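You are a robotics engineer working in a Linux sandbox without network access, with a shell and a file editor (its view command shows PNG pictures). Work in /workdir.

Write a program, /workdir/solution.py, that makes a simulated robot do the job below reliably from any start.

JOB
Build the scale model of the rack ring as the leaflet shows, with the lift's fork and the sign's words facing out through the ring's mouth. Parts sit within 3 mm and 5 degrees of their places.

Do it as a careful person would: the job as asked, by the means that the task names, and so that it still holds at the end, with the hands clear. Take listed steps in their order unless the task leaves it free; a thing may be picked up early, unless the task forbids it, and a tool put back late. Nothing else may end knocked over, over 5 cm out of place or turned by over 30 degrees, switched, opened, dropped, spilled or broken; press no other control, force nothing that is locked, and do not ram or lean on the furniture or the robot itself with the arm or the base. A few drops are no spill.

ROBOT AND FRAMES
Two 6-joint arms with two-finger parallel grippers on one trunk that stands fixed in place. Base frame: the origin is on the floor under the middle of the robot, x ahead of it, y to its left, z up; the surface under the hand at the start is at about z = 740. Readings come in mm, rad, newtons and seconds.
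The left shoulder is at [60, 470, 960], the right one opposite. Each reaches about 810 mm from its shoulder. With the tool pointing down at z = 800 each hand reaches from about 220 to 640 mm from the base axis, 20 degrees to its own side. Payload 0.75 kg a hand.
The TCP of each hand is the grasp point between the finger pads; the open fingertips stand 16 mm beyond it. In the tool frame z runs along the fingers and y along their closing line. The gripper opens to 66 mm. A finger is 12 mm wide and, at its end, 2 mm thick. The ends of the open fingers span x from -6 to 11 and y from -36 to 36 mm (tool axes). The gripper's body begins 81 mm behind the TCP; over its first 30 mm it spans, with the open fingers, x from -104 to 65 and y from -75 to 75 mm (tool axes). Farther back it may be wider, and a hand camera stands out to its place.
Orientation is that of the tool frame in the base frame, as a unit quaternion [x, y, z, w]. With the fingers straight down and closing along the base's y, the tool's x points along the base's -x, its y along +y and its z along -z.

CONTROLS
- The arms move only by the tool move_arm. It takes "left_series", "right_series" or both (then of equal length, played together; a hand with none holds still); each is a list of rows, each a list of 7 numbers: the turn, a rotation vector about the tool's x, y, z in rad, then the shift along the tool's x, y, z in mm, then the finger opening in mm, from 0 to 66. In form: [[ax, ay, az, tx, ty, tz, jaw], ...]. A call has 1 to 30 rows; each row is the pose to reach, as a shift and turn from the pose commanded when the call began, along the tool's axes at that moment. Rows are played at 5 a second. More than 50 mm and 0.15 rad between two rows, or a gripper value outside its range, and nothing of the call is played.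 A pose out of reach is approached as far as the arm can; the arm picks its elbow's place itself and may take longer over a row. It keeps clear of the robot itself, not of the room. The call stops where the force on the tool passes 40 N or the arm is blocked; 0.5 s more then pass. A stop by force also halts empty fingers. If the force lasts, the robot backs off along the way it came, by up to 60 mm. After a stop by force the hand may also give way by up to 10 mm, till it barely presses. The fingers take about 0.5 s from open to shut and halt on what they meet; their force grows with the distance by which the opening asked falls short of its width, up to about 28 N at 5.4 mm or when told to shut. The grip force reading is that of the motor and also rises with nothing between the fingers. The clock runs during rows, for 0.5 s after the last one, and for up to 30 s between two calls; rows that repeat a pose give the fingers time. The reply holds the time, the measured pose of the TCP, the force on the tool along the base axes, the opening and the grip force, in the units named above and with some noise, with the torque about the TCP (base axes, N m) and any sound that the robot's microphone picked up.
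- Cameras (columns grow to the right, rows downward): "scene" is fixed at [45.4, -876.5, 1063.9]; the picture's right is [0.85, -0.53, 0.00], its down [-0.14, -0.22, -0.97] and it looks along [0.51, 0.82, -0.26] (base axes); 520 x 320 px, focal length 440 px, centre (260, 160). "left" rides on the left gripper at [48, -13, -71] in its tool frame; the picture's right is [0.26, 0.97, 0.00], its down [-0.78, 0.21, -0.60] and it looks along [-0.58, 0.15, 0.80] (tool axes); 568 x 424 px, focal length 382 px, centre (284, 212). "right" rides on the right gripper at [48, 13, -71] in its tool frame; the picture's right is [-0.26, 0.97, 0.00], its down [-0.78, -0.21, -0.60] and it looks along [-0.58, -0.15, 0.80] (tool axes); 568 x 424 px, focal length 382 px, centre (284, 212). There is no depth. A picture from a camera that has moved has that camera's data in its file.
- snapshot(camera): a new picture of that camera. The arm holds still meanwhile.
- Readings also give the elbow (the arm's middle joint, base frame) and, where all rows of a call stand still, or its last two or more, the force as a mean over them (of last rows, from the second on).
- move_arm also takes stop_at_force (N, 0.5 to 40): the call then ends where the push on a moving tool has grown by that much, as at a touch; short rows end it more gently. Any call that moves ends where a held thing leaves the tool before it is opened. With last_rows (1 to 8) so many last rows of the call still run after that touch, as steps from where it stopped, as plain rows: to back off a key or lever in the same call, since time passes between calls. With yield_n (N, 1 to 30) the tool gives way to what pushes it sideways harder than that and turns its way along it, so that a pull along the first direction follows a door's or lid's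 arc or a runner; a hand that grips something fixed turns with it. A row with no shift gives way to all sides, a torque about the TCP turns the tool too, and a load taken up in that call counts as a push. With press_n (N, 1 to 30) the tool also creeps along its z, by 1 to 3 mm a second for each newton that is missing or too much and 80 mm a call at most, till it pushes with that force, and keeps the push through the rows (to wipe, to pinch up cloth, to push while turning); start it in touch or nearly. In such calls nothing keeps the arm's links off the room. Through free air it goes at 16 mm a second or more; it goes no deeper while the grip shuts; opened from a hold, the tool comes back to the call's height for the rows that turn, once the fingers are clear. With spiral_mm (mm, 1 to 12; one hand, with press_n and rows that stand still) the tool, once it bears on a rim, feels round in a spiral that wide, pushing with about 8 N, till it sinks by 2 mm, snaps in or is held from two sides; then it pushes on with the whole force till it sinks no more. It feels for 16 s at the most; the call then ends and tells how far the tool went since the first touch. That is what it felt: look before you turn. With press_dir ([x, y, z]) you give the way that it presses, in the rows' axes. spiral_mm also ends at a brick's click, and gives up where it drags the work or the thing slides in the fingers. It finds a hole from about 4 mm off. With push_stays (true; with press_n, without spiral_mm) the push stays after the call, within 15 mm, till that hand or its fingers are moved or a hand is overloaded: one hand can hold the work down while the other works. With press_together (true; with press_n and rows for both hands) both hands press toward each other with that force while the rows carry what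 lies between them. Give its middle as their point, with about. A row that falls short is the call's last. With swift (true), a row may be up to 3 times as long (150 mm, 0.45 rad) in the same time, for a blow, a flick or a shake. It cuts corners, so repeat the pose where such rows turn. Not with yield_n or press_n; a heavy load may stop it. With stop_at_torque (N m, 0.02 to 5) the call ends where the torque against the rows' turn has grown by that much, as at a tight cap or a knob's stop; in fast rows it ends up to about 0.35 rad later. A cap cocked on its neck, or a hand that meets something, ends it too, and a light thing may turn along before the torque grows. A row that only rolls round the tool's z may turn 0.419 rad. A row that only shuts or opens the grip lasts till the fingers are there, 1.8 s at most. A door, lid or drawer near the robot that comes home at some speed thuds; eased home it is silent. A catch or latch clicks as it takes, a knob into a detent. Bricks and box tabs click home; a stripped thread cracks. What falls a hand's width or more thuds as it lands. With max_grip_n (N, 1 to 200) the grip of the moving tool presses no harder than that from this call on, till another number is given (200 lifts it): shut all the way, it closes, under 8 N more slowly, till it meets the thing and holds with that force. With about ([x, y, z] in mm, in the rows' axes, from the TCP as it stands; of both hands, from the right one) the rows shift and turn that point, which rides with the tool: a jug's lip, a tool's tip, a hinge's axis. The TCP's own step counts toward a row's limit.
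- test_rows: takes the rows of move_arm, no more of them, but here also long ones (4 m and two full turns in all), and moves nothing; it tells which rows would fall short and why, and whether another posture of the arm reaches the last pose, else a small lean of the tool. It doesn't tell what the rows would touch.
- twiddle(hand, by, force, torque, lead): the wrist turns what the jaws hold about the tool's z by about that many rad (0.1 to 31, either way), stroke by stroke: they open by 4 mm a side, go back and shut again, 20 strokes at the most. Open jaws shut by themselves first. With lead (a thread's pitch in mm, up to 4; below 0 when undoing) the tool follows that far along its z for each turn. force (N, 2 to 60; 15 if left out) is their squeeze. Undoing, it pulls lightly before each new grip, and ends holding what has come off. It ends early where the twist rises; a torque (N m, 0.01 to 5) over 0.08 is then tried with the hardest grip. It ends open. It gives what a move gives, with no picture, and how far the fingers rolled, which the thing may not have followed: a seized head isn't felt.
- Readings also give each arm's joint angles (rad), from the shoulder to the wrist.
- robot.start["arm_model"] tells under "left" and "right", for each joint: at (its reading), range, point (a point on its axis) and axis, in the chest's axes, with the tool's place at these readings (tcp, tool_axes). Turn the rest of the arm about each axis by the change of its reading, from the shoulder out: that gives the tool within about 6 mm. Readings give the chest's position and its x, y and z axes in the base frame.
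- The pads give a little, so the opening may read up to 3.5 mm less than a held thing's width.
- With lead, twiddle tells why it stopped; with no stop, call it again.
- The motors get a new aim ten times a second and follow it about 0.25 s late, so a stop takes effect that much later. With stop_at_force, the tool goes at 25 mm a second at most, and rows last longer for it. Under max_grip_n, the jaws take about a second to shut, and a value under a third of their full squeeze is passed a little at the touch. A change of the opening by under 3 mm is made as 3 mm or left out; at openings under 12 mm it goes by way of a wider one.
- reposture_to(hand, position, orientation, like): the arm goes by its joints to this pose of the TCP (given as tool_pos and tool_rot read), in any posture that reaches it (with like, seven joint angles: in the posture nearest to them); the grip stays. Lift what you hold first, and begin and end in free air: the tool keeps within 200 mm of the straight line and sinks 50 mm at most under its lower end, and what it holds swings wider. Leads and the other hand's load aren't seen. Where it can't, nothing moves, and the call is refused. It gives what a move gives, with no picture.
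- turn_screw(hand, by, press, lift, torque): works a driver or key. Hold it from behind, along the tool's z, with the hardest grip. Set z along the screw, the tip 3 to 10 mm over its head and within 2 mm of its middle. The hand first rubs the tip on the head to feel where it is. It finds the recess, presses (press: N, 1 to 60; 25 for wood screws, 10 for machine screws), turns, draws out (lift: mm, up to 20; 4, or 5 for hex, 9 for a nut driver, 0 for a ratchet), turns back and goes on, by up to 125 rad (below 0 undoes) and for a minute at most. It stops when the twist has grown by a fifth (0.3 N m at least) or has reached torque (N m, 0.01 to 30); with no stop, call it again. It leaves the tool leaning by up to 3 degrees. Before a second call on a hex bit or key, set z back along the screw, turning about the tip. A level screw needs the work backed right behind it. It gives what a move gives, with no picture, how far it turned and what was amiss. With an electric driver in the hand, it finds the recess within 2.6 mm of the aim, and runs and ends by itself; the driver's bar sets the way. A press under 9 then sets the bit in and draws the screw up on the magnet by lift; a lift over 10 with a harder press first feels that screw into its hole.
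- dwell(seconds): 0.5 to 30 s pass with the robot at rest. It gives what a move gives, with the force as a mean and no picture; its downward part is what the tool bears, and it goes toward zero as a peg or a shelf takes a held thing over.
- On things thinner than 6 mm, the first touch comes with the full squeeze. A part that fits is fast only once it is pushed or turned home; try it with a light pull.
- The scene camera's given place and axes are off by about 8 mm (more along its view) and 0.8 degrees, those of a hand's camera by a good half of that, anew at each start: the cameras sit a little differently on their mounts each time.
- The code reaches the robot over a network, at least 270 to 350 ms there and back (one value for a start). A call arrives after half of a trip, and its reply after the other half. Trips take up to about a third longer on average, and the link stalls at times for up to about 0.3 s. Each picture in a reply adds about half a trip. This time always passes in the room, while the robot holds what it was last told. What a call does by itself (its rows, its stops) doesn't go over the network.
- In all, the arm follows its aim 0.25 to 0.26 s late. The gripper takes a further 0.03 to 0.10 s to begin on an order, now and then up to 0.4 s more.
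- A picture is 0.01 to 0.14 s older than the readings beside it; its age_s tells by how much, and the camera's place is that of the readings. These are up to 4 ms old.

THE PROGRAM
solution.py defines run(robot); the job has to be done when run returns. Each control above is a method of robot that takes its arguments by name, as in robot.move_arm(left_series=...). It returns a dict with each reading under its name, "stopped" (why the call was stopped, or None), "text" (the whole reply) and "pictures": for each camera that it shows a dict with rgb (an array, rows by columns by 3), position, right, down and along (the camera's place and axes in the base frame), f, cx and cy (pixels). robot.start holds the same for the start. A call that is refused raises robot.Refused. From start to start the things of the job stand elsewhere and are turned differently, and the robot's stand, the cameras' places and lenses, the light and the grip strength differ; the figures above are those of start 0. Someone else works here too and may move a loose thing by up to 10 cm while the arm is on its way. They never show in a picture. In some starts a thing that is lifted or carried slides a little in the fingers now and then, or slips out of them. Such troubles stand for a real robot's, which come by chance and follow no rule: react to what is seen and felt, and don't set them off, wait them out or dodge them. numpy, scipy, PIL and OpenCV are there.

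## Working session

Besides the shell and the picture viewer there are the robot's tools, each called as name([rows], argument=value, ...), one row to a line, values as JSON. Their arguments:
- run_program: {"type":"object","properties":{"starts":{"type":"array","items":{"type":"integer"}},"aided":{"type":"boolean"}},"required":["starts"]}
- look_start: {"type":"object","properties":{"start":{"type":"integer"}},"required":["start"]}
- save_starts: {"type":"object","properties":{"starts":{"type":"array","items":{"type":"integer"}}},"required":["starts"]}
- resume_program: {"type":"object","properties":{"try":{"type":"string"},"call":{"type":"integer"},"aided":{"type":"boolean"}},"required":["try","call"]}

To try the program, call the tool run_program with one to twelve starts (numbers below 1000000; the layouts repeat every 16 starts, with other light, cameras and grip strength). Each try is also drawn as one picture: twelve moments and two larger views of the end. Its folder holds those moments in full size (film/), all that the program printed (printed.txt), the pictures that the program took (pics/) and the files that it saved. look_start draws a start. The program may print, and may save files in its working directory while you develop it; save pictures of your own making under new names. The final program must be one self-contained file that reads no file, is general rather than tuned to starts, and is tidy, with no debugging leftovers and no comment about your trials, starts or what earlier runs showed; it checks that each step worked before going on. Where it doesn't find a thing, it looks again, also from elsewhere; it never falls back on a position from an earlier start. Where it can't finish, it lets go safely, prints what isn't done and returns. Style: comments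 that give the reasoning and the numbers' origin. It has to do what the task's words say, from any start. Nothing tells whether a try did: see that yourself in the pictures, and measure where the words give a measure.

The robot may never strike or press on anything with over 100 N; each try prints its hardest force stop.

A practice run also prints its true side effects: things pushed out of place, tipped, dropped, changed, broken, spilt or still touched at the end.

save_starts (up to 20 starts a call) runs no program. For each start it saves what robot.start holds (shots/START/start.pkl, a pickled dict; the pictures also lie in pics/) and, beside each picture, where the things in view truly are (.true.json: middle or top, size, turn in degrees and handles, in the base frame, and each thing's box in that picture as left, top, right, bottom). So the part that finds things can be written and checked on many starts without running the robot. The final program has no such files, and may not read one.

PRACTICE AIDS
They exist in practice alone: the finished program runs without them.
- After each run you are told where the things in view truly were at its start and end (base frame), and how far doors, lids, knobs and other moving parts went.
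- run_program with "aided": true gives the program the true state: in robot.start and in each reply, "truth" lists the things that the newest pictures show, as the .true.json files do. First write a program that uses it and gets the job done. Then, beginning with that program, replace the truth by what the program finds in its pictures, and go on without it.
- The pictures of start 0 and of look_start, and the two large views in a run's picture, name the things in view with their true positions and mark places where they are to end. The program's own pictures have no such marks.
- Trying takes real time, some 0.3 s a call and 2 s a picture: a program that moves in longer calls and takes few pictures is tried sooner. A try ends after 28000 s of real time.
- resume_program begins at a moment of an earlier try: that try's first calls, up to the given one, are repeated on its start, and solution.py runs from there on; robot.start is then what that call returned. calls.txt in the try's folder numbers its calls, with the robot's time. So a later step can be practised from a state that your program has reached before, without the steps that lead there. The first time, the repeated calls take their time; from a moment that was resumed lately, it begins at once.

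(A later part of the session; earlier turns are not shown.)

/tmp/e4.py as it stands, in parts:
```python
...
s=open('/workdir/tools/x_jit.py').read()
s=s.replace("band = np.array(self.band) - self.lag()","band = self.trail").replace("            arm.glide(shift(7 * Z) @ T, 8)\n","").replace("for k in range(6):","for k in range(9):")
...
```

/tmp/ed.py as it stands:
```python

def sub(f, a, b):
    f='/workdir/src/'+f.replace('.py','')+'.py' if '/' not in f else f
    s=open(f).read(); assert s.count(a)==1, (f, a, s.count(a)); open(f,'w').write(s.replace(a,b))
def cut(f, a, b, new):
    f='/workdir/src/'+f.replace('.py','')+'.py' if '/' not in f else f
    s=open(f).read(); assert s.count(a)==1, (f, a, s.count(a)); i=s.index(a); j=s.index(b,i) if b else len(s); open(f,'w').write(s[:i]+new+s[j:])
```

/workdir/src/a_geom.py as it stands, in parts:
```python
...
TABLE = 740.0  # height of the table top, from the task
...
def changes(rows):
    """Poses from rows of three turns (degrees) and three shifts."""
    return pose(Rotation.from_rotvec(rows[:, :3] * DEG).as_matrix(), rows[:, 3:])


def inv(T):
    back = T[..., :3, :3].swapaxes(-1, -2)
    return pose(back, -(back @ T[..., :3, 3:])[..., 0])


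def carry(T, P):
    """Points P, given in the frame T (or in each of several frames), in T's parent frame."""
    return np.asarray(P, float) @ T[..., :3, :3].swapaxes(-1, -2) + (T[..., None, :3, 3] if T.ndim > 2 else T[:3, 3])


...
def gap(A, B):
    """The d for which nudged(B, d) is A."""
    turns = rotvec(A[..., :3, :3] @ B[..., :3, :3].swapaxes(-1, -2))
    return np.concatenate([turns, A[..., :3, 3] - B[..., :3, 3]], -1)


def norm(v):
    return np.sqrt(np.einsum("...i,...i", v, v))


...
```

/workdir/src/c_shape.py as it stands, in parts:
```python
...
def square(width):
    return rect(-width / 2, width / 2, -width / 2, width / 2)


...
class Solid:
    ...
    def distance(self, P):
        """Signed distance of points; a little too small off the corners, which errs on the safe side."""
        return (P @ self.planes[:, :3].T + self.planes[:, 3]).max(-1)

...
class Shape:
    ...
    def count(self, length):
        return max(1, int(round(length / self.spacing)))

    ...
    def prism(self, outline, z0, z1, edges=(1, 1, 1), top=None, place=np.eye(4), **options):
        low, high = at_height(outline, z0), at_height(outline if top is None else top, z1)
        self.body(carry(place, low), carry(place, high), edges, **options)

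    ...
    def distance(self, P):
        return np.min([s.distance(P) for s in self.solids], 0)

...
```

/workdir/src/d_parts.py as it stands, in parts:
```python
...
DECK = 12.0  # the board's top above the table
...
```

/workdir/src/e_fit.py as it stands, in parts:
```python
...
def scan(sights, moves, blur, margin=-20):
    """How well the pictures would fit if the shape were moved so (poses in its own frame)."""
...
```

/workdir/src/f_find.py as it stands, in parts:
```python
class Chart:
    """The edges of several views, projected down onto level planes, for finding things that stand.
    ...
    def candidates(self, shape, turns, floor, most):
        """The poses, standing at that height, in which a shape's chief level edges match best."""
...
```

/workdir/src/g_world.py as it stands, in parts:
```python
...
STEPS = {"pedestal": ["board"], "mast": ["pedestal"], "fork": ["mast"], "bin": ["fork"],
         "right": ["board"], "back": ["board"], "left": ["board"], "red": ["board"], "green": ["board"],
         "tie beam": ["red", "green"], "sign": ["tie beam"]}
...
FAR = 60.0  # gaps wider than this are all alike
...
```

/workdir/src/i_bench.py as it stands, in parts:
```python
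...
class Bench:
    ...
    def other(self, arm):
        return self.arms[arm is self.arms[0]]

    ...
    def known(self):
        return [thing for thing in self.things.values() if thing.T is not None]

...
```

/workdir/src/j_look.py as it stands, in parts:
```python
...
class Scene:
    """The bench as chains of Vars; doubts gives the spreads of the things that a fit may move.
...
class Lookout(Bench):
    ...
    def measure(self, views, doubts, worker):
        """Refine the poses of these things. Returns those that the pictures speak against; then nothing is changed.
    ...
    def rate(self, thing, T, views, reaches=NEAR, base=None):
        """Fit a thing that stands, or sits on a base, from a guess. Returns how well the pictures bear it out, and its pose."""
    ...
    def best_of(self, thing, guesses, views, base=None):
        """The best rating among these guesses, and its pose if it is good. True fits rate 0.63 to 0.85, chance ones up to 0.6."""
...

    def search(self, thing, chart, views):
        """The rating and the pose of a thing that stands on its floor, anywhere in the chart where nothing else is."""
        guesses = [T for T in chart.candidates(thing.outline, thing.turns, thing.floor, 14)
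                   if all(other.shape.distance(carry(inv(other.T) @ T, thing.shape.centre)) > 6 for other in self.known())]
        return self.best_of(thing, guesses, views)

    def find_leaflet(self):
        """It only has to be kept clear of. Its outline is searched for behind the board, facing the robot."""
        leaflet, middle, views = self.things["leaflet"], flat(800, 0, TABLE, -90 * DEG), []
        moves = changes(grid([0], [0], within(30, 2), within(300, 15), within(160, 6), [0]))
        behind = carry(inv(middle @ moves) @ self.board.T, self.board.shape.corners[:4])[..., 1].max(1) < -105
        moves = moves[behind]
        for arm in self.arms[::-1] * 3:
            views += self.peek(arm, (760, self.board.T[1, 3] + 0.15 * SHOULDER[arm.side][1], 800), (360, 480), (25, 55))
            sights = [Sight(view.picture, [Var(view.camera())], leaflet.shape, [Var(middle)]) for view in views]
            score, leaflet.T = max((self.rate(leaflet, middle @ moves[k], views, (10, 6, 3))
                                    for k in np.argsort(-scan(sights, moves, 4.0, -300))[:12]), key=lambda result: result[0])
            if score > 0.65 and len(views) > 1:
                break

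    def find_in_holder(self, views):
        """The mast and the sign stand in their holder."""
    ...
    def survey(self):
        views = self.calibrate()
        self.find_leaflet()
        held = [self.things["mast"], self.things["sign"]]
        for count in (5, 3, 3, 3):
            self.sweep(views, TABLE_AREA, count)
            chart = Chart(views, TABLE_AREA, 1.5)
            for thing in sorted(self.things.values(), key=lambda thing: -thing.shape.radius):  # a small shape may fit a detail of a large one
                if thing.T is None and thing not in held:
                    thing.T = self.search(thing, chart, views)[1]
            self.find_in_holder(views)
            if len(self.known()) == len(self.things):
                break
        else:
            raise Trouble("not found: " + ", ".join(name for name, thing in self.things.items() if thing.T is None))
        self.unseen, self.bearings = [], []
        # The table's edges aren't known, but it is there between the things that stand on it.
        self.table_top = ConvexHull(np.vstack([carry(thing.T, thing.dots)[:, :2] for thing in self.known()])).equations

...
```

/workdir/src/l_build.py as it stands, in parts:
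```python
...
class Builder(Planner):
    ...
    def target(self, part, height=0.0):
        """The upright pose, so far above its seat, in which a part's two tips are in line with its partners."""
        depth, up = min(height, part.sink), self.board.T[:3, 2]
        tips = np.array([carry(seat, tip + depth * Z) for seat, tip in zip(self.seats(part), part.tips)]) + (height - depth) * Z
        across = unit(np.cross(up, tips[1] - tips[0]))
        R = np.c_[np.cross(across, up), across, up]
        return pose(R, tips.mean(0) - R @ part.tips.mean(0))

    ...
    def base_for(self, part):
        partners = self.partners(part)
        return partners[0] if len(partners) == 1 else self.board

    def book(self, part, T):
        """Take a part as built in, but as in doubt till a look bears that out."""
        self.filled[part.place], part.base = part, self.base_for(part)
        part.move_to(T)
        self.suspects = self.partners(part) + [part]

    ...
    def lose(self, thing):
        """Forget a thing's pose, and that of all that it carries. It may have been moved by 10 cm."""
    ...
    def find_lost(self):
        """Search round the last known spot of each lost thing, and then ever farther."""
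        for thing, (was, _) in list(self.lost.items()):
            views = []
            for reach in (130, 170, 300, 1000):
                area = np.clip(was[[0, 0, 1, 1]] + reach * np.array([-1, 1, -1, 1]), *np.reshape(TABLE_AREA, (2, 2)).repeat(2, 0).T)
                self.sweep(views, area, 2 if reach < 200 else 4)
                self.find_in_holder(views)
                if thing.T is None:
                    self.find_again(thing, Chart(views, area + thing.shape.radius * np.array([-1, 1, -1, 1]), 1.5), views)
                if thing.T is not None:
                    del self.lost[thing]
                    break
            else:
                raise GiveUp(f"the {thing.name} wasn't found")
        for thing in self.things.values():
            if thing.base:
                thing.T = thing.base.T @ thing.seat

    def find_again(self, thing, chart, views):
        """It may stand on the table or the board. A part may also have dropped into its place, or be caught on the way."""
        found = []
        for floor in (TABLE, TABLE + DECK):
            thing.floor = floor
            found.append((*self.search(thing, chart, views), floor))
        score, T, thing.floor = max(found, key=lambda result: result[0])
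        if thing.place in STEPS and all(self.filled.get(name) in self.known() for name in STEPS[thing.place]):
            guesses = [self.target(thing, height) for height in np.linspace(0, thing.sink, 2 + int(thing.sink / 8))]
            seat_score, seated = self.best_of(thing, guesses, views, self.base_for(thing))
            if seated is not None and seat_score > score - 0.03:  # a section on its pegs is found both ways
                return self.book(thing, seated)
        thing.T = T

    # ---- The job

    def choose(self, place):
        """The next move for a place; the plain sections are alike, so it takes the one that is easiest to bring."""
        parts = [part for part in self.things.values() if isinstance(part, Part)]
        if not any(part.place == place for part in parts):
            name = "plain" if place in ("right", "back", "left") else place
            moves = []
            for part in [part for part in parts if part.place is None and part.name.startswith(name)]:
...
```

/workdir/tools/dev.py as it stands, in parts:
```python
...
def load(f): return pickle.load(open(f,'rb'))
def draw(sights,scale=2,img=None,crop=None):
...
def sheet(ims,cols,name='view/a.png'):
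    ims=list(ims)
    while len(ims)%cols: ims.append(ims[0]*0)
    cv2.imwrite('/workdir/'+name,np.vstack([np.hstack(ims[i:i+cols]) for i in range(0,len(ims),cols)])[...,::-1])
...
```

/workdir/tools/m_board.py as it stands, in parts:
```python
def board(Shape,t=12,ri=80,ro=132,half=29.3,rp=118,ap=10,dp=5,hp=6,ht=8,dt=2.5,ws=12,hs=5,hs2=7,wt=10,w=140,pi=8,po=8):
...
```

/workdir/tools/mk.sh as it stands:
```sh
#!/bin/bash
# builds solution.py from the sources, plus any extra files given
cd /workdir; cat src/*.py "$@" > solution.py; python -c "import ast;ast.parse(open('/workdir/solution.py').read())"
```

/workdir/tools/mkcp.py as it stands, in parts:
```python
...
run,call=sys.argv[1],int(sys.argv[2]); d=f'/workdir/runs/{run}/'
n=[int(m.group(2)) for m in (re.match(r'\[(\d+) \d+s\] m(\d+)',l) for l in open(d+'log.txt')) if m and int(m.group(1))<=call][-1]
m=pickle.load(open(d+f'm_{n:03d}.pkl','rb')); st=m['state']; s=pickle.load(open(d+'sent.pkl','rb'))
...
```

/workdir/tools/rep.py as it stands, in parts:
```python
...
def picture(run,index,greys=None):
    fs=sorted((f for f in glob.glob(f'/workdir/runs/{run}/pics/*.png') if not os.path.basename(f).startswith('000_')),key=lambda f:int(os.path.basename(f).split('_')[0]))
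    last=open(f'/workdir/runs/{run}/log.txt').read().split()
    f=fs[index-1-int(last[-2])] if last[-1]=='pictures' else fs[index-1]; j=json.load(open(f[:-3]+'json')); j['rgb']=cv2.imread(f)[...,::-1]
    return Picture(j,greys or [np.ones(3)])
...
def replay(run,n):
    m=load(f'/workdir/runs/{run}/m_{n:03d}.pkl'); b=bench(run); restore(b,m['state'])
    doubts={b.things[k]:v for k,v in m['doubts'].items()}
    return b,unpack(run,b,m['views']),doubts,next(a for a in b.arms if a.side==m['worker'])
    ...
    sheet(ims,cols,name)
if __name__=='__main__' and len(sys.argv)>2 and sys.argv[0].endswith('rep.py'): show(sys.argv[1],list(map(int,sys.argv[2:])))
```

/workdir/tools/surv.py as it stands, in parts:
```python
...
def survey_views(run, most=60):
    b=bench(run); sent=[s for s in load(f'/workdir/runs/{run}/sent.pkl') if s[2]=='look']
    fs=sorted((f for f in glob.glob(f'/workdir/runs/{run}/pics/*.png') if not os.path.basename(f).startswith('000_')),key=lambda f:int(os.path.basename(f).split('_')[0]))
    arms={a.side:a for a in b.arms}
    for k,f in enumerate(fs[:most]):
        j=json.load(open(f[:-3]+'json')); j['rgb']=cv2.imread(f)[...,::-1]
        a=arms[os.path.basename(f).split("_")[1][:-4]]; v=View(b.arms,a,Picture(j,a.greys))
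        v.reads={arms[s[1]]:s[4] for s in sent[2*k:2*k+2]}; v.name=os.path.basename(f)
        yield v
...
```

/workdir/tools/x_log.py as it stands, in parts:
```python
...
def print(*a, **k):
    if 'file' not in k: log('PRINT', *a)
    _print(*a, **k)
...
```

View /workdir/view/a.png

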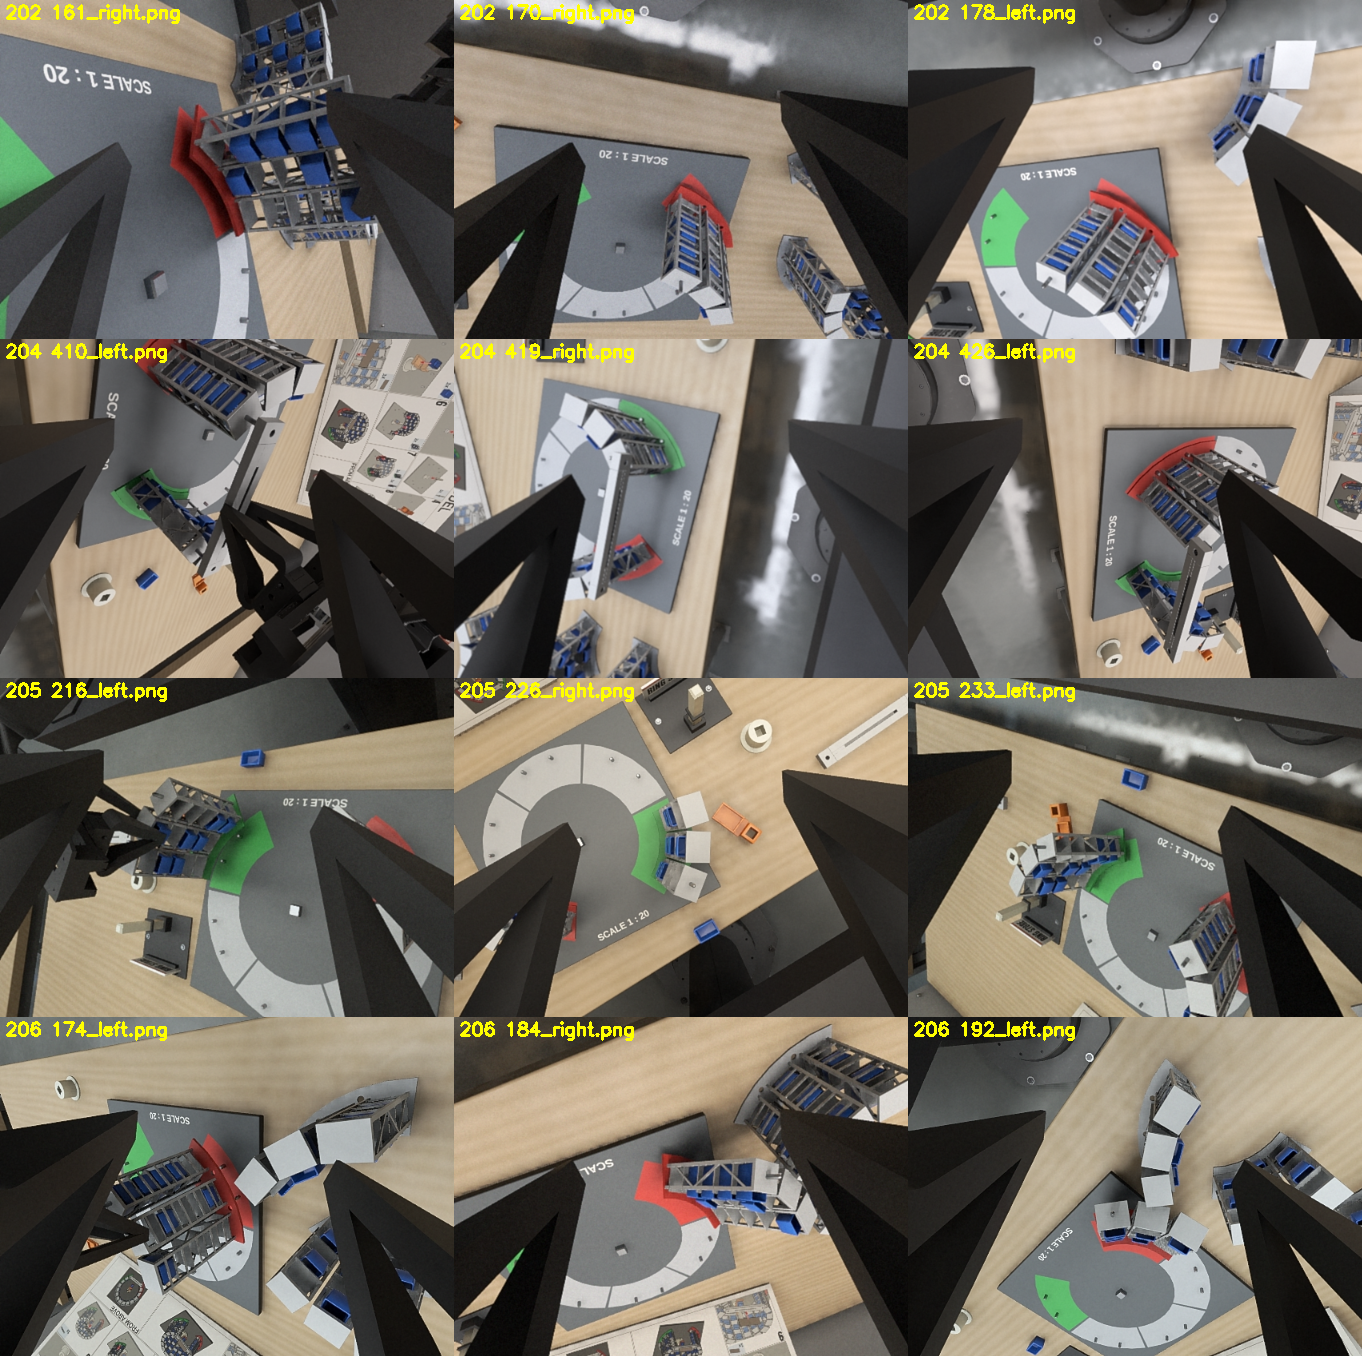

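```bash
cd /workdir; export OMP_NUM_THREADS=1 OPENBLAS_NUM_THREADS=1; cat > /tmp/t121.py <<'EOF'
exec(open('/workdir/tools/surv.py').read())
import re
def case(run,which=-1,n=4):
    log=open(f'/workdir/runs/{run}/log.txt').read()
    at=[m for m in re.finditer(r'\[(\d+) \d+s\] INJECT drop (.*?) \[',log)][which]
    call,name=int(at[1]),at[2]
    m=int(re.findall(r'\] m(\d+) ',log[:at.start()])[-1])
    sent=[s for s in load(f'/workdir/runs/{run}/sent.pkl') if s[2]=='look'][::2]; k=sum(s[0]<=call for s in sent)
    vs=list(itertools.islice(survey_views(run,k+n),k,None))
    b,views,doubts,w=replay(run,m); b.measure(views,doubts,w)
    p=b.things[name]; w.load=None; b.lose(p); b.peek=lambda *a,**k: []
    for v in vs: v.widths={a:66 for a in b.arms}
    return b,p,vs
def leaning(self,part,views,N=40000,rounds=((6,),(4,),(2.5,))):
    seat=part.T=self.target(part)
    sights=Scene(self,{}).sights(views,[part]); part.T=None
    c=part.shape.centre
    spread=np.array([10,5,6,10,12,4.])
    rows=self.rng.normal(size=(N,6))*spread+[0,0,0,0,0,part.sink/2]
    for k,(blur,) in enumerate(rounds):
        if k: rows=np.repeat(best,200,0)+self.rng.normal(size=(200*len(best),6))*spread*0.5**(k+1)*0.7
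        sc=scan(sights,changes(rows),blur); o=np.argsort(-sc); best=rows[o[:100]]
    picks=[]
    for r in best:
        if all(np.abs((r-q)/spread).max()>0.3 for q in picks): picks.append(r)
    return seat@changes(np.array(picks[:8]))
if __name__=='__main__':
  for run,which in [('077_start202',-1),('077_start204',-1),('077_start205',-1),('077_start206',-1),('077_start204',0),('077_start203',2),('077_start200',-1)]:
    b,p,vs=case(run,which); t=time.time(); G=leaning(b,p,vs); t1=time.time()-t
    res=[b.rate(p,T,vs,base=b.base_for(p)) for T in G]; s,T=max(res,key=lambda r:r[0])
    print(run,p.name,'%.0fs %.0fs'%(t1,time.time()-t),np.round([r[0] for r in res],2),(gap(inv(b.target(p))@T,np.eye(4))*_U).round(0),carry(T,p.shape.centre).round(0),flush=True)
EOF
python /tmp/t121.py; grep -n "def changes" -A6 src/*.py; grep -n "def agreement" -B22 -A14 src/*.py | cut -c1-170
```

```text
077_start202 red-footed rack section 5s 7s [0.76 0.76 0.76 0.76 0.76] [16.  2. 17.  2.  7.  8.] [468.  33. 817.]
077_start204 tie beam 5s 6s [0.59 0.7  0.69 0.66 0.68 0.62 0.62] [-44.  -2.  -6.  -5.  -5.  -3.] [402. -88. 861.]
077_start205 green-footed rack section 4s 5s [0.77 0.77 0.77 0.77 0.77 0.77 0.77 0.77] [-15.  -0.   0.  -0.  22.   6.] [ 373. -131.  816.]
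077_start206 red-footed rack section 3s 5s [0.1  0.1  0.12 0.1  0.09] [24. 21. 11.  8.  5. 14.] [512. -16. 816.]
077_start204 red-footed rack section 3s 5s [0.74 0.69 0.74 0.74 0.74 0.74] [10.  1.  6.  2. -2.  5.] [451. -20. 815.]
077_start203 fork 3s 4s [0.67 0.67 0.67 0.67 0.67 0.67 0.67 0.67] [20.  1. -1. -1. -2. 36.] [410.   1. 846.]
077_start200 red-footed rack section 3s 5s [0.27 0.25 0.25 0.27 0.25 0.28 0.26 0.25] [-25.   3.  -1.  -1.  -6.  -4.] [434.  88. 801.]
src/a_geom.py:50:def changes(rows):
src/a_geom.py-51-    """Poses from rows of three turns (degrees) and three shifts."""
src/a_geom.py-52-    return pose(Rotation.from_rotvec(rows[:, :3] * DEG).as_matrix(), rows[:, 3:])
src/a_geom.py-53-
src/a_geom.py-54-
src/a_geom.py-55-def inv(T):
src/a_geom.py-56-    back = T[..., :3, :3].swapaxes(-1, -2)
src/e_fit.py-65-        """Along the columns and along the rows; of all pixels, or at these places."""
src/e_fit.py-66-        return [(g if at is None else cv2.remap(g, np.float32(at), None, cv2.INTER_CUBIC)) / np.float32(100) for g in self.packed]
src/e_fit.py-67-
src/e_fit.py-68-    @functools.cached_property
src/e_fit.py-69-    def thin(self):
src/e_fit.py-70-        """Edges, one pixel wide, as numbers of size up to 1 whose angle is twice their normal's.
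src/e_fit.py-71-
src/e_fit.py-72-        Summed along a shape's edges, true edges then add up while clutter cancels out."""
src/e_fit.py-73-        gx, gy = self.gradients()
src/e_fit.py-74-        g = (gx * gx - gy * gy).sum(2) + 2j * (gx * gy).sum(2)
src/e_fit.py-75-        full, angle = np.sqrt(np.abs(g)).astype(np.float32), np.angle(g).astype(np.float32) / 2
src/e_fit.py-76-        rows, columns = np.indices(full.shape, np.float32)
src/e_fit.py-77-        size = np.maximum(full - 1.8 * self.grain, 0)
src/e_fit.py-78-        for sign in (1, -1):
src/e_fit.py-79-            size *= full >= cv2.remap(full, columns + sign * np.cos(angle), rows + sign * np.sin(angle), cv2.INTER_LINEAR)
src/e_fit.py-80-        return size / (size + 2) * np.exp(2j * angle)
src/e_fit.py-81-
src/e_fit.py-82-    def field(self, blur):
src/e_fit.py-83-        if blur not in self.fields:
src/e_fit.py-84-            self.fields[blur] = np.pad(soften(self.thin, blur), 1)
src/e_fit.py-85-        return self.fields[blur]
src/e_fit.py-86-
src/e_fit.py:87:    def agreement(self, uv, normal, blur):
src/e_fit.py-88-        """From -1 to 1: how well the picture shows an edge with this normal at these pixels."""
src/e_fit.py-89-        at = np.clip(np.rint(uv).astype(int) + 1, 0, self.size + 1)
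src/e_fit.py-90-        return (self.field(blur)[at[..., 1], at[..., 0]] * (normal[..., 0] - 1j * normal[..., 1]) ** 2).real
src/e_fit.py-91-
src/e_fit.py-92-    def project(self, P):
src/e_fit.py-93-        """Pixels of points given in the camera's frame."""
src/e_fit.py-94-        return self.f * P[..., :2] / np.maximum(P[..., 2:], 1.0) + self.c
src/e_fit.py-95-
src/e_fit.py-96-    def inside(self, uv, margin=2):
src/e_fit.py-97-        return ((uv > margin) & (uv < self.size - 1 - margin)).all(-1)
src/e_fit.py-98-
src/e_fit.py-99-    def edges_near(self, uv, normal, reach, most=4):
src/e_fit.py-100-        """The strongest edges across each normal: their offsets (px) and their credibility (0 to 1)."""
src/e_fit.py-101-        steps = np.arange(-reach - 1, reach + 2)
```

```bash
cd /workdir; export OMP_NUM_THREADS=1 OPENBLAS_NUM_THREADS=1; cat > /tmp/t122.py <<'EOF'
src=open('/tmp/t121.py').read().split("if __name__")[0]; exec(src)
b,p,vs=case('077_start204',-1); G=leaning(b,p,vs)
res=[b.rate(p,T,vs,base=b.base_for(p)) for T in G]
for s,T in res: print(round(s,2),(gap(inv(b.target(p))@T,np.eye(4))*_U).round(0),carry(T,p.shape.centre).round(0))
s,p.T=max(res,key=lambda r:r[0]); print(carry(b.target(p),p.shape.centre))
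ss=Scene(b,{}).sights(vs,[p]); ims=[]
for v in vs:
    own=[s for s in ss if s.view is v]; ims.append(draw(own,1.3) if own else cv2.resize(v.picture.rgb,None,fx=1.3,fy=1.3))
sheet(ims,2,'view/a.png')
EOF
python /tmp/t122.py
```

```text
0.59 [-43.   1.   4.  -1. -17.  10.] [390. -91. 874.]
0.7 [-44.  -2.  -6.  -5.  -5.  -3.] [402. -88. 861.]
0.69 [-44.   1.   3.  -1. -18.  10.] [390. -91. 874.]
0.66 [-48.   0.   1.  -0. -15.   6.] [393. -92. 869.]
0.68 [-45.   1.   3.  -1. -18.  10.] [389. -91. 874.]
0.62 [-43.   2.   4.  -4.  -6.  -2.] [402. -90. 862.]
0.62 [-45.   1.   3.  10. -13.   5.] [ 393. -103.  868.]
[404.   -93.55 865.16]
```

View /workdir/view/a.png

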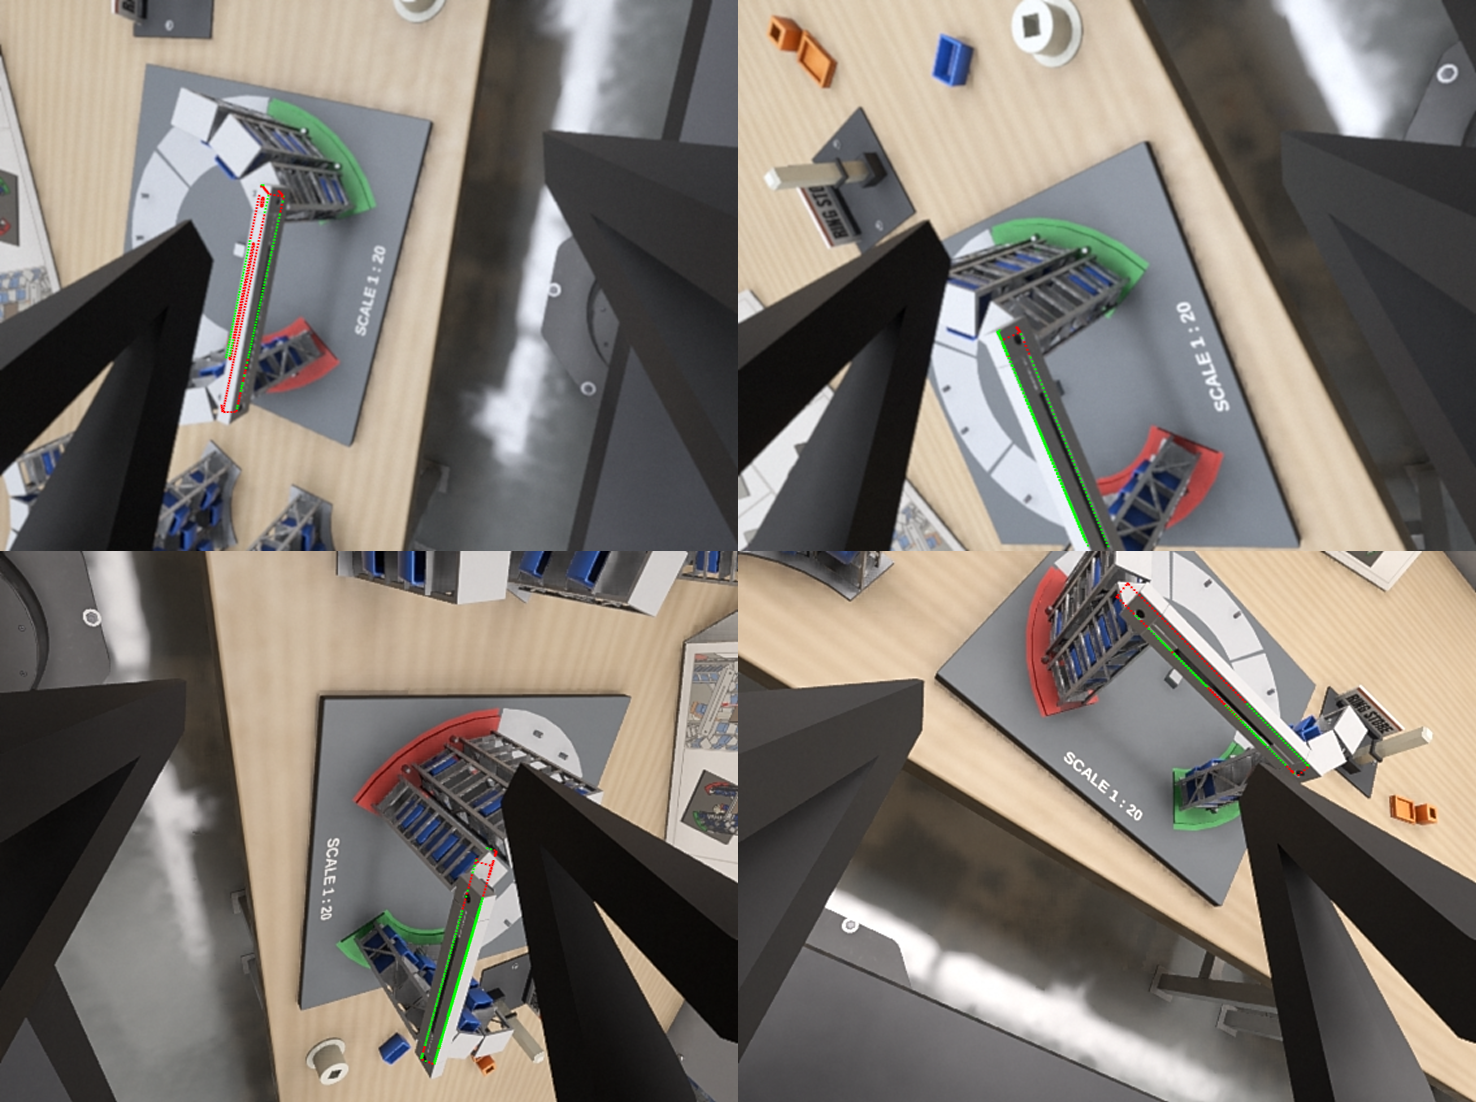

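```bash
cd /workdir; export OMP_NUM_THREADS=1 OPENBLAS_NUM_THREADS=1; cat > /tmp/p2.py <<'EOF'
exec(open('/tmp/ed.py').read())
cut('l_build', '    def find_again(self, thing, chart, views):', '    # ---- The job', '''    def find_again(self, thing, was, chart, views):
        """It may stand on the table or the board. A part that was lost over its partners may also have dropped onto them."""
        score, T = max((self.search(thing, floor, chart, views) for floor in (TABLE, TABLE + DECK)), key=lambda result: result[0])
        if thing.place in STEPS and all(self.filled.get(name) in self.known() for name in STEPS[thing.place]):
            if norm((carry(self.target(thing), thing.shape.centre) - was)[:2]) < 40:
                rival, caught = self.best_of(thing, self.landings(thing, views), views, self.base_for(thing))
                if caught is not None and rival > score - 0.03:  # a section on its pegs is found both ways
                    return self.book(thing, caught)
        if T is not None:
            thing.T, thing.floor = T, TABLE + DECK * (T[2, 3] > TABLE + DECK / 2)

    def landings(self, part, views):
        """Guesses for a part that has dropped onto its partners: home, or leaning as a narrowing random scan has it."""
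        seat = part.T = self.target(part)
        sights, part.T = Scene(self, {}).sights(views, [part]), None
        rows, spread = [[0, 0, 0, 0, 0, part.sink / 2]], np.array([10, 5, 6, 10, 12, 2 + part.sink / 4])
        for blur, share in ((6.0, 1), (4.0, 0.18), (2.5, 0.09)):
            rows = self.rng.choice(rows, 30000) + share * spread * self.rng.normal(size=(30000, 6))
            rows = rows[np.argsort(-scan(sights, changes(rows), blur))[:100]]
        return [seat, *seat @ changes(rows[::20])]

''')
sub('l_build', 'self.find_again(thing, Chart(', 'self.find_again(thing, was, Chart(')
sub('j_look', '''    def search(self, thing, chart, views):
        """The rating and the pose of a thing that stands on its floor, anywhere in the chart where nothing else is."""
        guesses = [T for T in chart.candidates(thing.outline, thing.turns, thing.floor, 14)
''', '''    def search(self, thing, floor, chart, views):
        """The rating and the pose of a thing that stands at this height, anywhere in the chart where nothing else is."""
        thing.floor = floor
        guesses = [T for T in chart.candidates(thing.outline, thing.turns, floor, 14)
''')
sub('j_look', '''            for thing in sorted(self.things.values(), key=lambda thing: -thing.shape.radius):  # a small shape may fit a detail of a large one
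''', '''            # Large things go first, as a small shape may fit a detail of a large one.
            for thing in sorted(self.things.values(), key=lambda thing: -thing.shape.radius):
''')
sub('j_look', 'self.search(thing, chart, views)[1]', 'self.search(thing, TABLE, chart, views)[1]')
EOF
python /tmp/p2.py; cat > /tmp/t123.py <<'EOF'
src=open('/tmp/t121.py').read().split("def leaning")[0]; exec(src)
for s in sys.argv[1:]:
    run='077_start'+s
    for which in range(open(f'/workdir/runs/{run}/log.txt').read().count('INJECT')):
        b,p,vs=case(run,which); was=b.lost[p][0]; area=was[[0,0,1,1]]+(130+p.shape.radius)*np.array([-1,1,-1,1]); got=[]
        bo=Lookout.best_of
        def spy(self,*a,**k):
            r=bo(self,*a,**k); got.append(round(float(r[0]),2)); return r
        Lookout.best_of=spy; t=time.time()
        b.find_in_holder(vs); held=p.T is not None
        if not held: b.find_again(p,was,Chart(vs,area,1.5),vs)
        Lookout.best_of=bo; del b.lost[p]
        print(s,p.name[:9],got,'HOLDER' if held else 'booked' if p.base else p.floor,None if p.T is None else (gap(inv(b.target(p))@p.T,np.eye(4))*_U).round(0),'%.0fs'%(time.time()-t),flush=True)
EOF
(python /tmp/t123.py 200 201 202 205 > /tmp/a.txt 2>&1 &  python /tmp/t123.py 203 204 206 207 > /tmp/b.txt 2>&1; wait); cat /tmp/a.txt /tmp/b.txt
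```

```text
200 red-foote [0.1, 0.19, 0.27] 752.0 None 8s
201 red-foote [0.81, 0.76, 0.76] 752.0 [ 0.  0.  0.  0.  0. -3.] 6s
201 green-foo [0.65, 0.74, 0.74] booked [ 1.  0.  0. -0.  2.  2.] 6s
201 tie beam [0.35, 0.31, 0.82] booked [-0. -0. -0. -0.  1. -0.] 6s
201 sign [0.0, 0.76, 0.8] booked [-1. -0. -0.  0. -1. -2.] 4s
202 red-foote [0.38, 0.36, 0.76] booked [16.  2. 17.  2.  8.  8.] 7s
205 red-foote [0.8, 0.75, 0.75] 752.0 [ 0.  0.  0.  0.  0. -4.] 7s
205 green-foo [0.28, 0.25, 0.77] booked [-15.   0.   0.  -1.  22.   6.] 7s
203 pedestal [0.0, 0.15, 0.79] booked [ 0. -0.  0. -0.  0. -0.] 5s
203 mast [0.39, 0.43, 0.62] booked [-0. -0. -0.  1.  0.  0.] 7s
203 fork [0.0, 0.24, 0.67] booked [20.  1. -1. -0. -2. 36.] 6s
203 bin [0.02, 0.03, 0.67] booked [ 6.  1. -0. -1. -0. -3.] 8s
204 red-foote [0.66, 0.39, 0.74] booked [10.  0.  6.  2. -3.  5.] 8s
204 green-foo [0.71, 0.74, 0.74] booked [-0.  0.  0.  0.  0.  0.] 7s
204 tie beam [0.34, 0.41, 0.68] booked [-42.   0.   1.  -1. -13.   6.] 6s
206 red-foote [0.03, 0.06, 0.11] 752.0 None 8s
207 red-foote [0.12, 0.23, 0.2] 752.0 None 10s
```

```bash
cd /workdir; export OMP_NUM_THREADS=1 OPENBLAS_NUM_THREADS=1; grep -n "def distance" -A12 src/c_shape.py; cat > /tmp/p3.py <<'EOF'
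exec(open('/tmp/ed.py').read())
cut('j_look', '    def search(self, thing, floor, chart, views):', '    def find_leaflet(self):', '''    def floor_under(self, point):
        over_board = self.board.T is not None and self.board.shape.distance(carry(inv(self.board.T), [*point[:2], TABLE + 1])) < 0
        return TABLE + DECK * over_board

    def search(self, thing, floor, chart, views):
        """The rating and the pose of a thing that stands on this floor, anywhere in the chart where nothing else is."""
        def free(middle):
            others = [other.shape.distance(carry(inv(other.T), middle)) for other in self.known() if other is not self.board]
            return self.floor_under(middle) == floor and min(others, default=FAR) > 6

        thing.floor, guesses = floor, chart.candidates(thing.outline, thing.turns, floor, 14)
        return self.best_of(thing, [T for T in guesses if free(carry(T, thing.shape.centre))], views)

''')
sub('l_build', '''            thing.T, thing.floor = T, TABLE + DECK * (T[2, 3] > TABLE + DECK / 2)
''', '''            thing.floor, thing.T = self.floor_under(carry(T, thing.shape.centre)), T
''')
EOF
python /tmp/p3.py; (python /tmp/t123.py 200 201 202 205 > /tmp/a.txt 2>&1 &  python /tmp/t123.py 203 204 206 207 > /tmp/b.txt 2>&1; wait); cat /tmp/a.txt /tmp/b.txt
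```

```text
36:    def distance(self, P):
37-        """Signed distance of points; a little too small off the corners, which errs on the safe side."""
38-        return (P @ self.planes[:, :3].T + self.planes[:, 3]).max(-1)
39-
40-    def hides(self, eye, P, grow):
41-        """Which of the points lie behind this body (grown by so many mm), seen from the eye."""
42-        rays = P - eye
43-        u = np.clip(rays @ (self.centre - eye) / (rays * rays).sum(1), 0, 1)
44-        near = np.flatnonzero(norm(eye + u[:, None] * rays - self.centre) < self.radius + 2 * max(grow, 0))
45-        hidden = np.zeros(len(P), bool)
46-        if len(near):
47-            outside = self.planes[:, :3] @ eye + self.planes[:, 3] - grow
48-            rate = rays[near] @ self.planes[:, :3].T
--
118:    def distance(self, P):
119-        return np.min([s.distance(P) for s in self.solids], 0)
120-
121-    def hides(self, eye, P, grow):
122-        hidden = np.zeros(len(P), bool)
123-        rays = P - eye
124-        u = np.clip(rays @ (self.centre - eye) / (rays * rays).sum(1), 0, 1)
125-        near = np.flatnonzero(norm(eye + u[:, None] * rays - self.centre) < self.radius + 2 * max(grow, 0))
126-        if len(near):
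127-            hidden[near] = np.any([s.hides(eye, P[near], grow) for s in self.solids], 0)
128-        return hidden
129-
130-
200 red-foote [0.1, 0.0, 0.27] 752.0 None 9s
201 red-foote [0.81, 0.0, 0.76] 740.0 [ 0.  0.  0.  0.  0. -3.] 6s
201 green-foo [0.65, 0.0, 0.74] booked [ 1.  0.  0. -0.  2.  2.] 8s
201 tie beam [0.82, 0.0, 0.82] booked [-0. -0. -0. -0.  1. -0.] 5s
201 sign [0.76, 0.0, 0.8] booked [-1. -0. -0.  0. -1. -2.] 4s
202 red-foote [0.38, 0.0, 0.76] booked [16.  2. 17.  2.  8.  8.] 6s
205 red-foote [0.8, 0.0, 0.75] 740.0 [ 0.  0.  0.  0.  0. -4.] 9s
205 green-foo [0.28, 0.0, 0.77] booked [-15.   0.   0.  -1.  22.   6.] 9s
203 pedestal [0.56, 0.0, 0.79] booked [ 0. -0.  0. -0.  0. -0.] 6s
203 mast [0.39, 0.0, 0.62] booked [-0. -0. -0.  1.  0.  0.] 7s
203 fork [0.32, 0.0, 0.67] booked [20.  1. -1. -0. -2. 36.] 7s
203 bin [0.03, 0.0, 0.67] booked [ 6.  1. -0. -1. -0. -3.] 6s
204 red-foote [0.66, 0.0, 0.74] booked [10.  0.  6.  2. -3.  5.] 8s
204 green-foo [0.71, 0.0, 0.74] booked [-0.  0.  0.  0.  0.  0.] 8s
204 tie beam [0.81, 0.0, 0.68] 740.0 [  -0.    0.  180.   -1.  -48. -121.] 7s
206 red-foote [0.03, 0.0, 0.11] 752.0 None 10s
207 red-foote [0.12, 0.0, 0.2] 752.0 None 7s
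```

```bash
cd /workdir; grep -n "def board_shape" -A22 src/d_parts.py; grep -n "^DECK\|^TABLE\|DECK =" src/*.py
```

```text
17:def board_shape():
18-    s = Shape(4.0)
19-    s.prism(square(280), 2, DECK, (0.2, 0.3, 1))
20-    for name, a in FIELDS.items():
21-        outer, inner = (at_height(arc(r, a - 29.06, a + 29.06, 8), DECK) for r in (132.45, 80.07))
22-        s.curve(outer)
23-        s.curve(inner)
24-        s.line(outer[0], inner[0])
25-        s.line(outer[-1], inner[-1])
26-        if name in ("red", "green"):
27-            s.patches[name] = at_height(arc(100, a - 22, a + 22, 5), DECK)
28-    s.spacing = 1.5
29-    for at in PEGS:
30-        s.prism(at + circle(2.42, 12), DECK, DECK + 6, (0.5, 0.5, 0), rounded=True)
31-    s.prism(square(11.8), DECK, DECK + 5.3, (1, 0.5, 0.5))
32-    s.prism(square(11.8), DECK + 5.3, DECK + 7.05, (0, 0, 1), top=square(10.3))
33-    return s.done()
34-
35-
36-def bay_frame(angle):
37-    """A frame at the ring's centre, seen from a rack section, whose y runs through this bay."""
38-    return shift(0, -RACK_RADIUS, 0) @ turn(Z * angle * DEG)
39-
src/a_geom.py:20:TABLE = 740.0  # height of the table top, from the task
src/d_parts.py:6:DECK = 12.0  # the board's top above the table
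src/d_parts.py:10:BARE_DECK = at_height(circle(55, 12), DECK)  # inside the fields the board is a neutral grey
src/j_look.py:20:TABLE_AREA = (200, 850, -660, 660)  # all that the arms can reach
```

```bash
cd /workdir; export OMP_NUM_THREADS=1 OPENBLAS_NUM_THREADS=1; cat > /tmp/p4.py <<'EOF'
exec(open('/tmp/ed.py').read())
cut('j_look', '    def floor_under(self, point):', '    def find_leaflet(self):', '''    def floor_under(self, point):
        on_board = self.board.T is not None and np.abs(carry(inv(self.board.T), point)[:2]).max() < BOARD_SIZE / 2
        return TABLE + DECK * on_board

    def search(self, thing, floor, chart, views):
        """The rating and the pose of a thing that stands on this floor, anywhere in the chart where nothing else is."""
        others = [other for other in self.known() if other is not self.board or floor == TABLE]

        def free(middle):
            return self.floor_under(middle) == floor and all(o.shape.distance(carry(inv(o.T), middle)) > 6 for o in others)

        thing.floor, guesses = floor, chart.candidates(thing.outline, thing.turns, floor, 14)
        return self.best_of(thing, [T for T in guesses if free(carry(T, thing.shape.centre))], views)

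''')
sub('d_parts', "DECK = 12.0  # the board's top above the table", "BOARD_SIZE = 280.0\nDECK = 12.0  # the board's top above the table")
sub('d_parts', "s.prism(square(280), 2, DECK", "s.prism(square(BOARD_SIZE), 2, DECK")
EOF
python /tmp/p4.py; (python /tmp/t123.py 200 201 202 205 > /tmp/a.txt 2>&1 &  python /tmp/t123.py 203 204 206 207 > /tmp/b.txt 2>&1; wait); cat /tmp/a.txt /tmp/b.txt
```

```text
200 red-foote [0.01, 0.19, 0.27] 752.0 None 7s
201 red-foote [0.03, 0.76, 0.76] booked [-0.  0.  0.  0. -0.  0.] 5s
201 green-foo [0.25, 0.74, 0.74] booked [ 1.  0.  0. -0.  2.  2.] 5s
201 tie beam [0.35, 0.39, 0.82] booked [-0. -0. -0. -0.  1. -0.] 5s
201 sign [0.0, 0.76, 0.8] booked [-1. -0. -0.  0. -1. -2.] 4s
202 red-foote [0.03, 0.36, 0.76] booked [16.  2. 17.  2.  8.  8.] 9s
205 red-foote [0.03, 0.75, 0.75] booked [ 0.  0.  0. -1.  0.  1.] 9s
205 green-foo [0.08, 0.25, 0.77] booked [-15.   0.   0.  -1.  22.   6.] 9s
203 pedestal [0.0, 0.79, 0.79] booked [ 0. -0.  0. -0.  0. -0.] 4s
203 mast [0.35, 0.43, 0.62] booked [-0. -0. -0.  1.  0.  0.] 6s
203 fork [0.0, 0.24, 0.67] booked [20.  1. -1. -0. -2. 36.] 6s
203 bin [0.02, 0.03, 0.67] booked [ 6.  1. -0. -1. -0. -3.] 6s
204 red-foote [0.03, 0.39, 0.74] booked [10.  0.  6.  2. -3.  5.] 7s
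204 green-foo [0.01, 0.74, 0.74] booked [-0.  0.  0.  0.  0.  0.] 6s
204 tie beam [0.34, 0.4, 0.68] booked [-42.   0.   1.  -1. -13.   6.] 6s
206 red-foote [0.03, 0.06, 0.11] 752.0 None 10s
207 red-foote [0.04, 0.14, 0.2] 752.0 None 9s
```

```bash
cd /workdir; tools/mk.sh tools/x_log.py /tmp/e20.py
```

```text
(no output)
```

run_program(starts=[202,204,205,203])

```text
start 202: the program ran to its end; ended at 1089 s after 511 calls; force stops 0; side effects: none; picture: runs/078_start202/film.png
truly, at the start (base frame, mm): model board middle [510.0, -50.0, 750.0], turned -90.0 degrees; red footed rack section middle [394.0, 338.0, 800.0], turned -94.0 degrees; rack section middle [342.0, 188.0, 794.0], turned -31.0 degrees; rack section middle [603.0, 372.0, 794.0], turned -84.0 degrees; rack section middle [537.0, 224.0, 794.0], turned -154.0 degrees; green footed rack section middle [674.0, -399.0, 800.0], turned 44.0 degrees; model pedestal middle [353.0, -330.0, 753.0], turned 113.0 degrees; model lift mast middle [557.0, -280.0, 788.0], turned -90.0 degrees; model lift fork middle [390.0, -250.0, 749.0], turned -130.0 degrees; model bin middle [462.0, -281.0, 748.0], turned -153.0 degrees; model tie beam middle [439.0, -461.0, 744.0], turned 78.0 degrees; model sign middle [619.0, -280.0, 760.0], turned -90.0 degrees
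truly, at the end (base frame, mm): model board middle [510.0, -50.0, 750.0], turned -90.0 degrees; red footed rack section middle [460.0, 37.0, 812.0], turned 30.0 degrees; rack section middle [342.0, 188.0, 794.0], turned -31.0 degrees; rack section middle [603.0, 372.0, 794.0], turned -84.0 degrees; rack section middle [537.0, 224.0, 794.0], turned -154.0 degrees; green footed rack section middle [460.0, -137.0, 812.0], turned 150.0 degrees; model pedestal middle [353.0, -330.0, 753.0], turned 113.0 degrees; model lift mast middle [557.0, -280.0, 788.0], turned -90.0 degrees; model lift fork middle [390.0, -250.0, 749.0], turned -130.0 degrees; model bin middle [462.0, -281.0, 748.0], turned -153.0 degrees; model tie beam middle [429.0, -49.0, 864.0], turned 90.0 degrees; model sign middle [429.0, -49.0, 878.0], turned -90.0 degrees
Trouble: test drop.
The red-footed rack section isn't in its place.
Trouble: test drop.
The green-footed rack section isn't in its place.
Trouble: test drop.
Trouble: test drop.
The model is built.

start 204: the program ran to its end; ended at 740 s after 353 calls; force stops 0; side effects: none; picture: runs/078_start204/film.png
truly, at the start (base frame, mm): model board middle [481.0, -101.0, 750.0], turned -96.0 degrees; red footed rack section middle [482.0, 314.0, 800.0], turned 138.0 degrees; rack section middle [379.0, 168.0, 794.0], turned -67.0 degrees; rack section middle [496.0, 162.0, 794.0], turned -88.0 degrees; rack section middle [640.0, 167.0, 794.0], turned 93.0 degrees; green footed rack section middle [704.0, -437.0, 800.0], turned -106.0 degrees; model pedestal middle [352.0, -317.0, 753.0], turned 64.0 degrees; model lift mast middle [557.0, -330.0, 788.0], turned -90.0 degrees; model lift fork middle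 [565.0, -447.0, 749.0], turned -160.0 degrees; model bin middle [429.0, -346.0, 748.0], turned 125.0 degrees; model tie beam middle [558.0, -539.0, 744.0], turned -9.0 degrees; model sign middle [619.0, -330.0, 760.0], turned -90.0 degrees
truly, at the end (base frame, mm): model board middle [481.0, -101.0, 750.0], turned -96.0 degrees; red footed rack section middle [440.0, -10.0, 812.0], turned 24.0 degrees; rack section middle [379.0, 168.0, 794.0], turned -67.0 degrees; rack section middle [496.0, 162.0, 794.0], turned -88.0 degrees; rack section middle [640.0, 167.0, 794.0], turned 93.0 degrees; green footed rack section middle [422.0, -182.0, 812.0], turned 144.0 degrees; model pedestal middle [352.0, -317.0, 753.0], turned 64.0 degrees; model lift mast middle [557.0, -330.0, 788.0], turned -90.0 degrees; model lift fork middle [565.0, -447.0, 749.0], turned -160.0 degrees; model bin middle [429.0, -346.0, 748.0], turned 125.0 degrees; model tie beam middle [400.0, -93.0, 864.0], turned 84.0 degrees; model sign middle [400.0, -93.0, 878.0], turned -96.0 degrees
Trouble: test drop.
Trouble: test drop.
Trouble: test drop.
Trouble: test drop.
The model is built.

start 205: the program ran to its end; ended at 992 s after 491 calls; force stops 0; side effects: none; picture: runs/078_start205/film.png
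truly, at the start (base frame, mm): model board middle [453.0, -14.0, 750.0], turned -95.0 degrees; red footed rack section middle [436.0, 440.0, 800.0], turned -163.0 degrees; rack section middle [302.0, 361.0, 794.0], turned 68.0 degrees; rack section middle [416.0, 271.0, 794.0], turned -97.0 degrees; rack section middle [557.0, 229.0, 794.0], turned 22.0 degrees; green footed rack section middle [640.0, -381.0, 800.0], turned -35.0 degrees; model pedestal middle [446.0, -289.0, 753.0], turned 169.0 degrees; model lift mast middle [507.0, -230.0, 788.0], turned -90.0 degrees; model lift fork middle [362.0, -205.0, 749.0], turned 111.0 degrees; model bin middle [264.0, -94.0, 748.0], turned 177.0 degrees; model tie beam middle [374.0, -419.0, 744.0], turned -88.0 degrees; model sign middle [569.0, -230.0, 760.0], turned -90.0 degrees
truly, at the end (base frame, mm): model board middle [453.0, -14.0, 750.0], turned -95.0 degrees; red footed rack section middle [410.0, 77.0, 812.0], turned 26.0 degrees; rack section middle [302.0, 361.0, 794.0], turned 68.0 degrees; rack section middle [416.0, 271.0, 794.0], turned -97.0 degrees; rack section middle [557.0, 229.0, 794.0], turned 22.0 degrees; green footed rack section middle [396.0, -96.0, 812.0], turned 146.0 degrees; model pedestal middle [446.0, -289.0, 753.0], turned 169.0 degrees; model lift mast middle [507.0, -230.0, 788.0], turned -90.0 degrees; model lift fork middle [362.0, -205.0, 749.0], turned 111.0 degrees; model bin middle [264.0, -94.0, 748.0], turned 177.0 degrees; model tie beam middle [373.0, -8.0, 864.0], turned -95.0 degrees; model sign middle [373.0, -7.0, 878.0], turned -95.0 degrees
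Trouble: test drop.
Trouble: test drop.
The green-footed rack section isn't in its place.
Trouble: test drop.
Trouble: test drop.
The sign isn't in its place.
The model is built.

start 203: the program ran to its end; ended at 956 s after 446 calls; force stops 0; side effects: none; picture: runs/078_start203/film.png
truly, at the start (base frame, mm): model board middle [439.0, 6.0, 750.0], turned -85.0 degrees; red footed rack section middle [620.0, 352.0, 800.0], turned 61.0 degrees; rack section middle [291.0, 262.0, 794.0], turned -93.0 degrees; rack section middle [329.0, 414.0, 794.0], turned -13.0 degrees; rack section middle [443.0, 275.0, 794.0], turned -2.0 degrees; green footed rack section middle [474.0, -411.0, 800.0], turned -96.0 degrees; model pedestal middle [375.0, -191.0, 753.0], turned 155.0 degrees; model lift mast middle [457.0, -230.0, 788.0], turned -90.0 degrees; model lift fork middle [651.0, -395.0, 749.0], turned -150.0 degrees; model bin middle [296.0, -255.0, 748.0], turned -154.0 degrees; model tie beam middle [332.0, -461.0, 744.0], turned -41.0 degrees; model sign middle [519.0, -230.0, 760.0], turned -90.0 degrees; leaflet middle [708.0, -85.0, 873.0], turned -90.0 degrees
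truly, at the end (base frame, mm): model board middle [439.0, 6.0, 750.0], turned -85.0 degrees; red footed rack section middle [620.0, 352.0, 800.0], turned 61.0 degrees; rack section middle [291.0, 262.0, 794.0], turned -93.0 degrees; rack section middle [329.0, 414.0, 794.0], turned -13.0 degrees; rack section middle [443.0, 275.0, 794.0], turned -2.0 degrees; green footed rack section middle [474.0, -411.0, 800.0], turned -96.0 degrees; model pedestal middle [440.0, 7.0, 765.0], turned 95.0 degrees; model lift mast middle [440.0, 6.0, 807.0], turned -85.0 degrees; model lift fork middle [376.0, -16.0, 758.0], turned -63.0 degrees; model bin middle [296.0, -255.0, 748.0], turned -154.0 degrees; model tie beam middle [332.0, -461.0, 744.0], turned -41.0 degrees; model sign middle [519.0, -230.0, 760.0], turned -90.0 degrees
Trouble: the pedestal isn't where it was.
Trouble: test drop.
The pedestal isn't in its place.
Trouble: test drop.
Trouble: test drop.
Gave up: the fork wasn't found. Not done: fork, bin.
```

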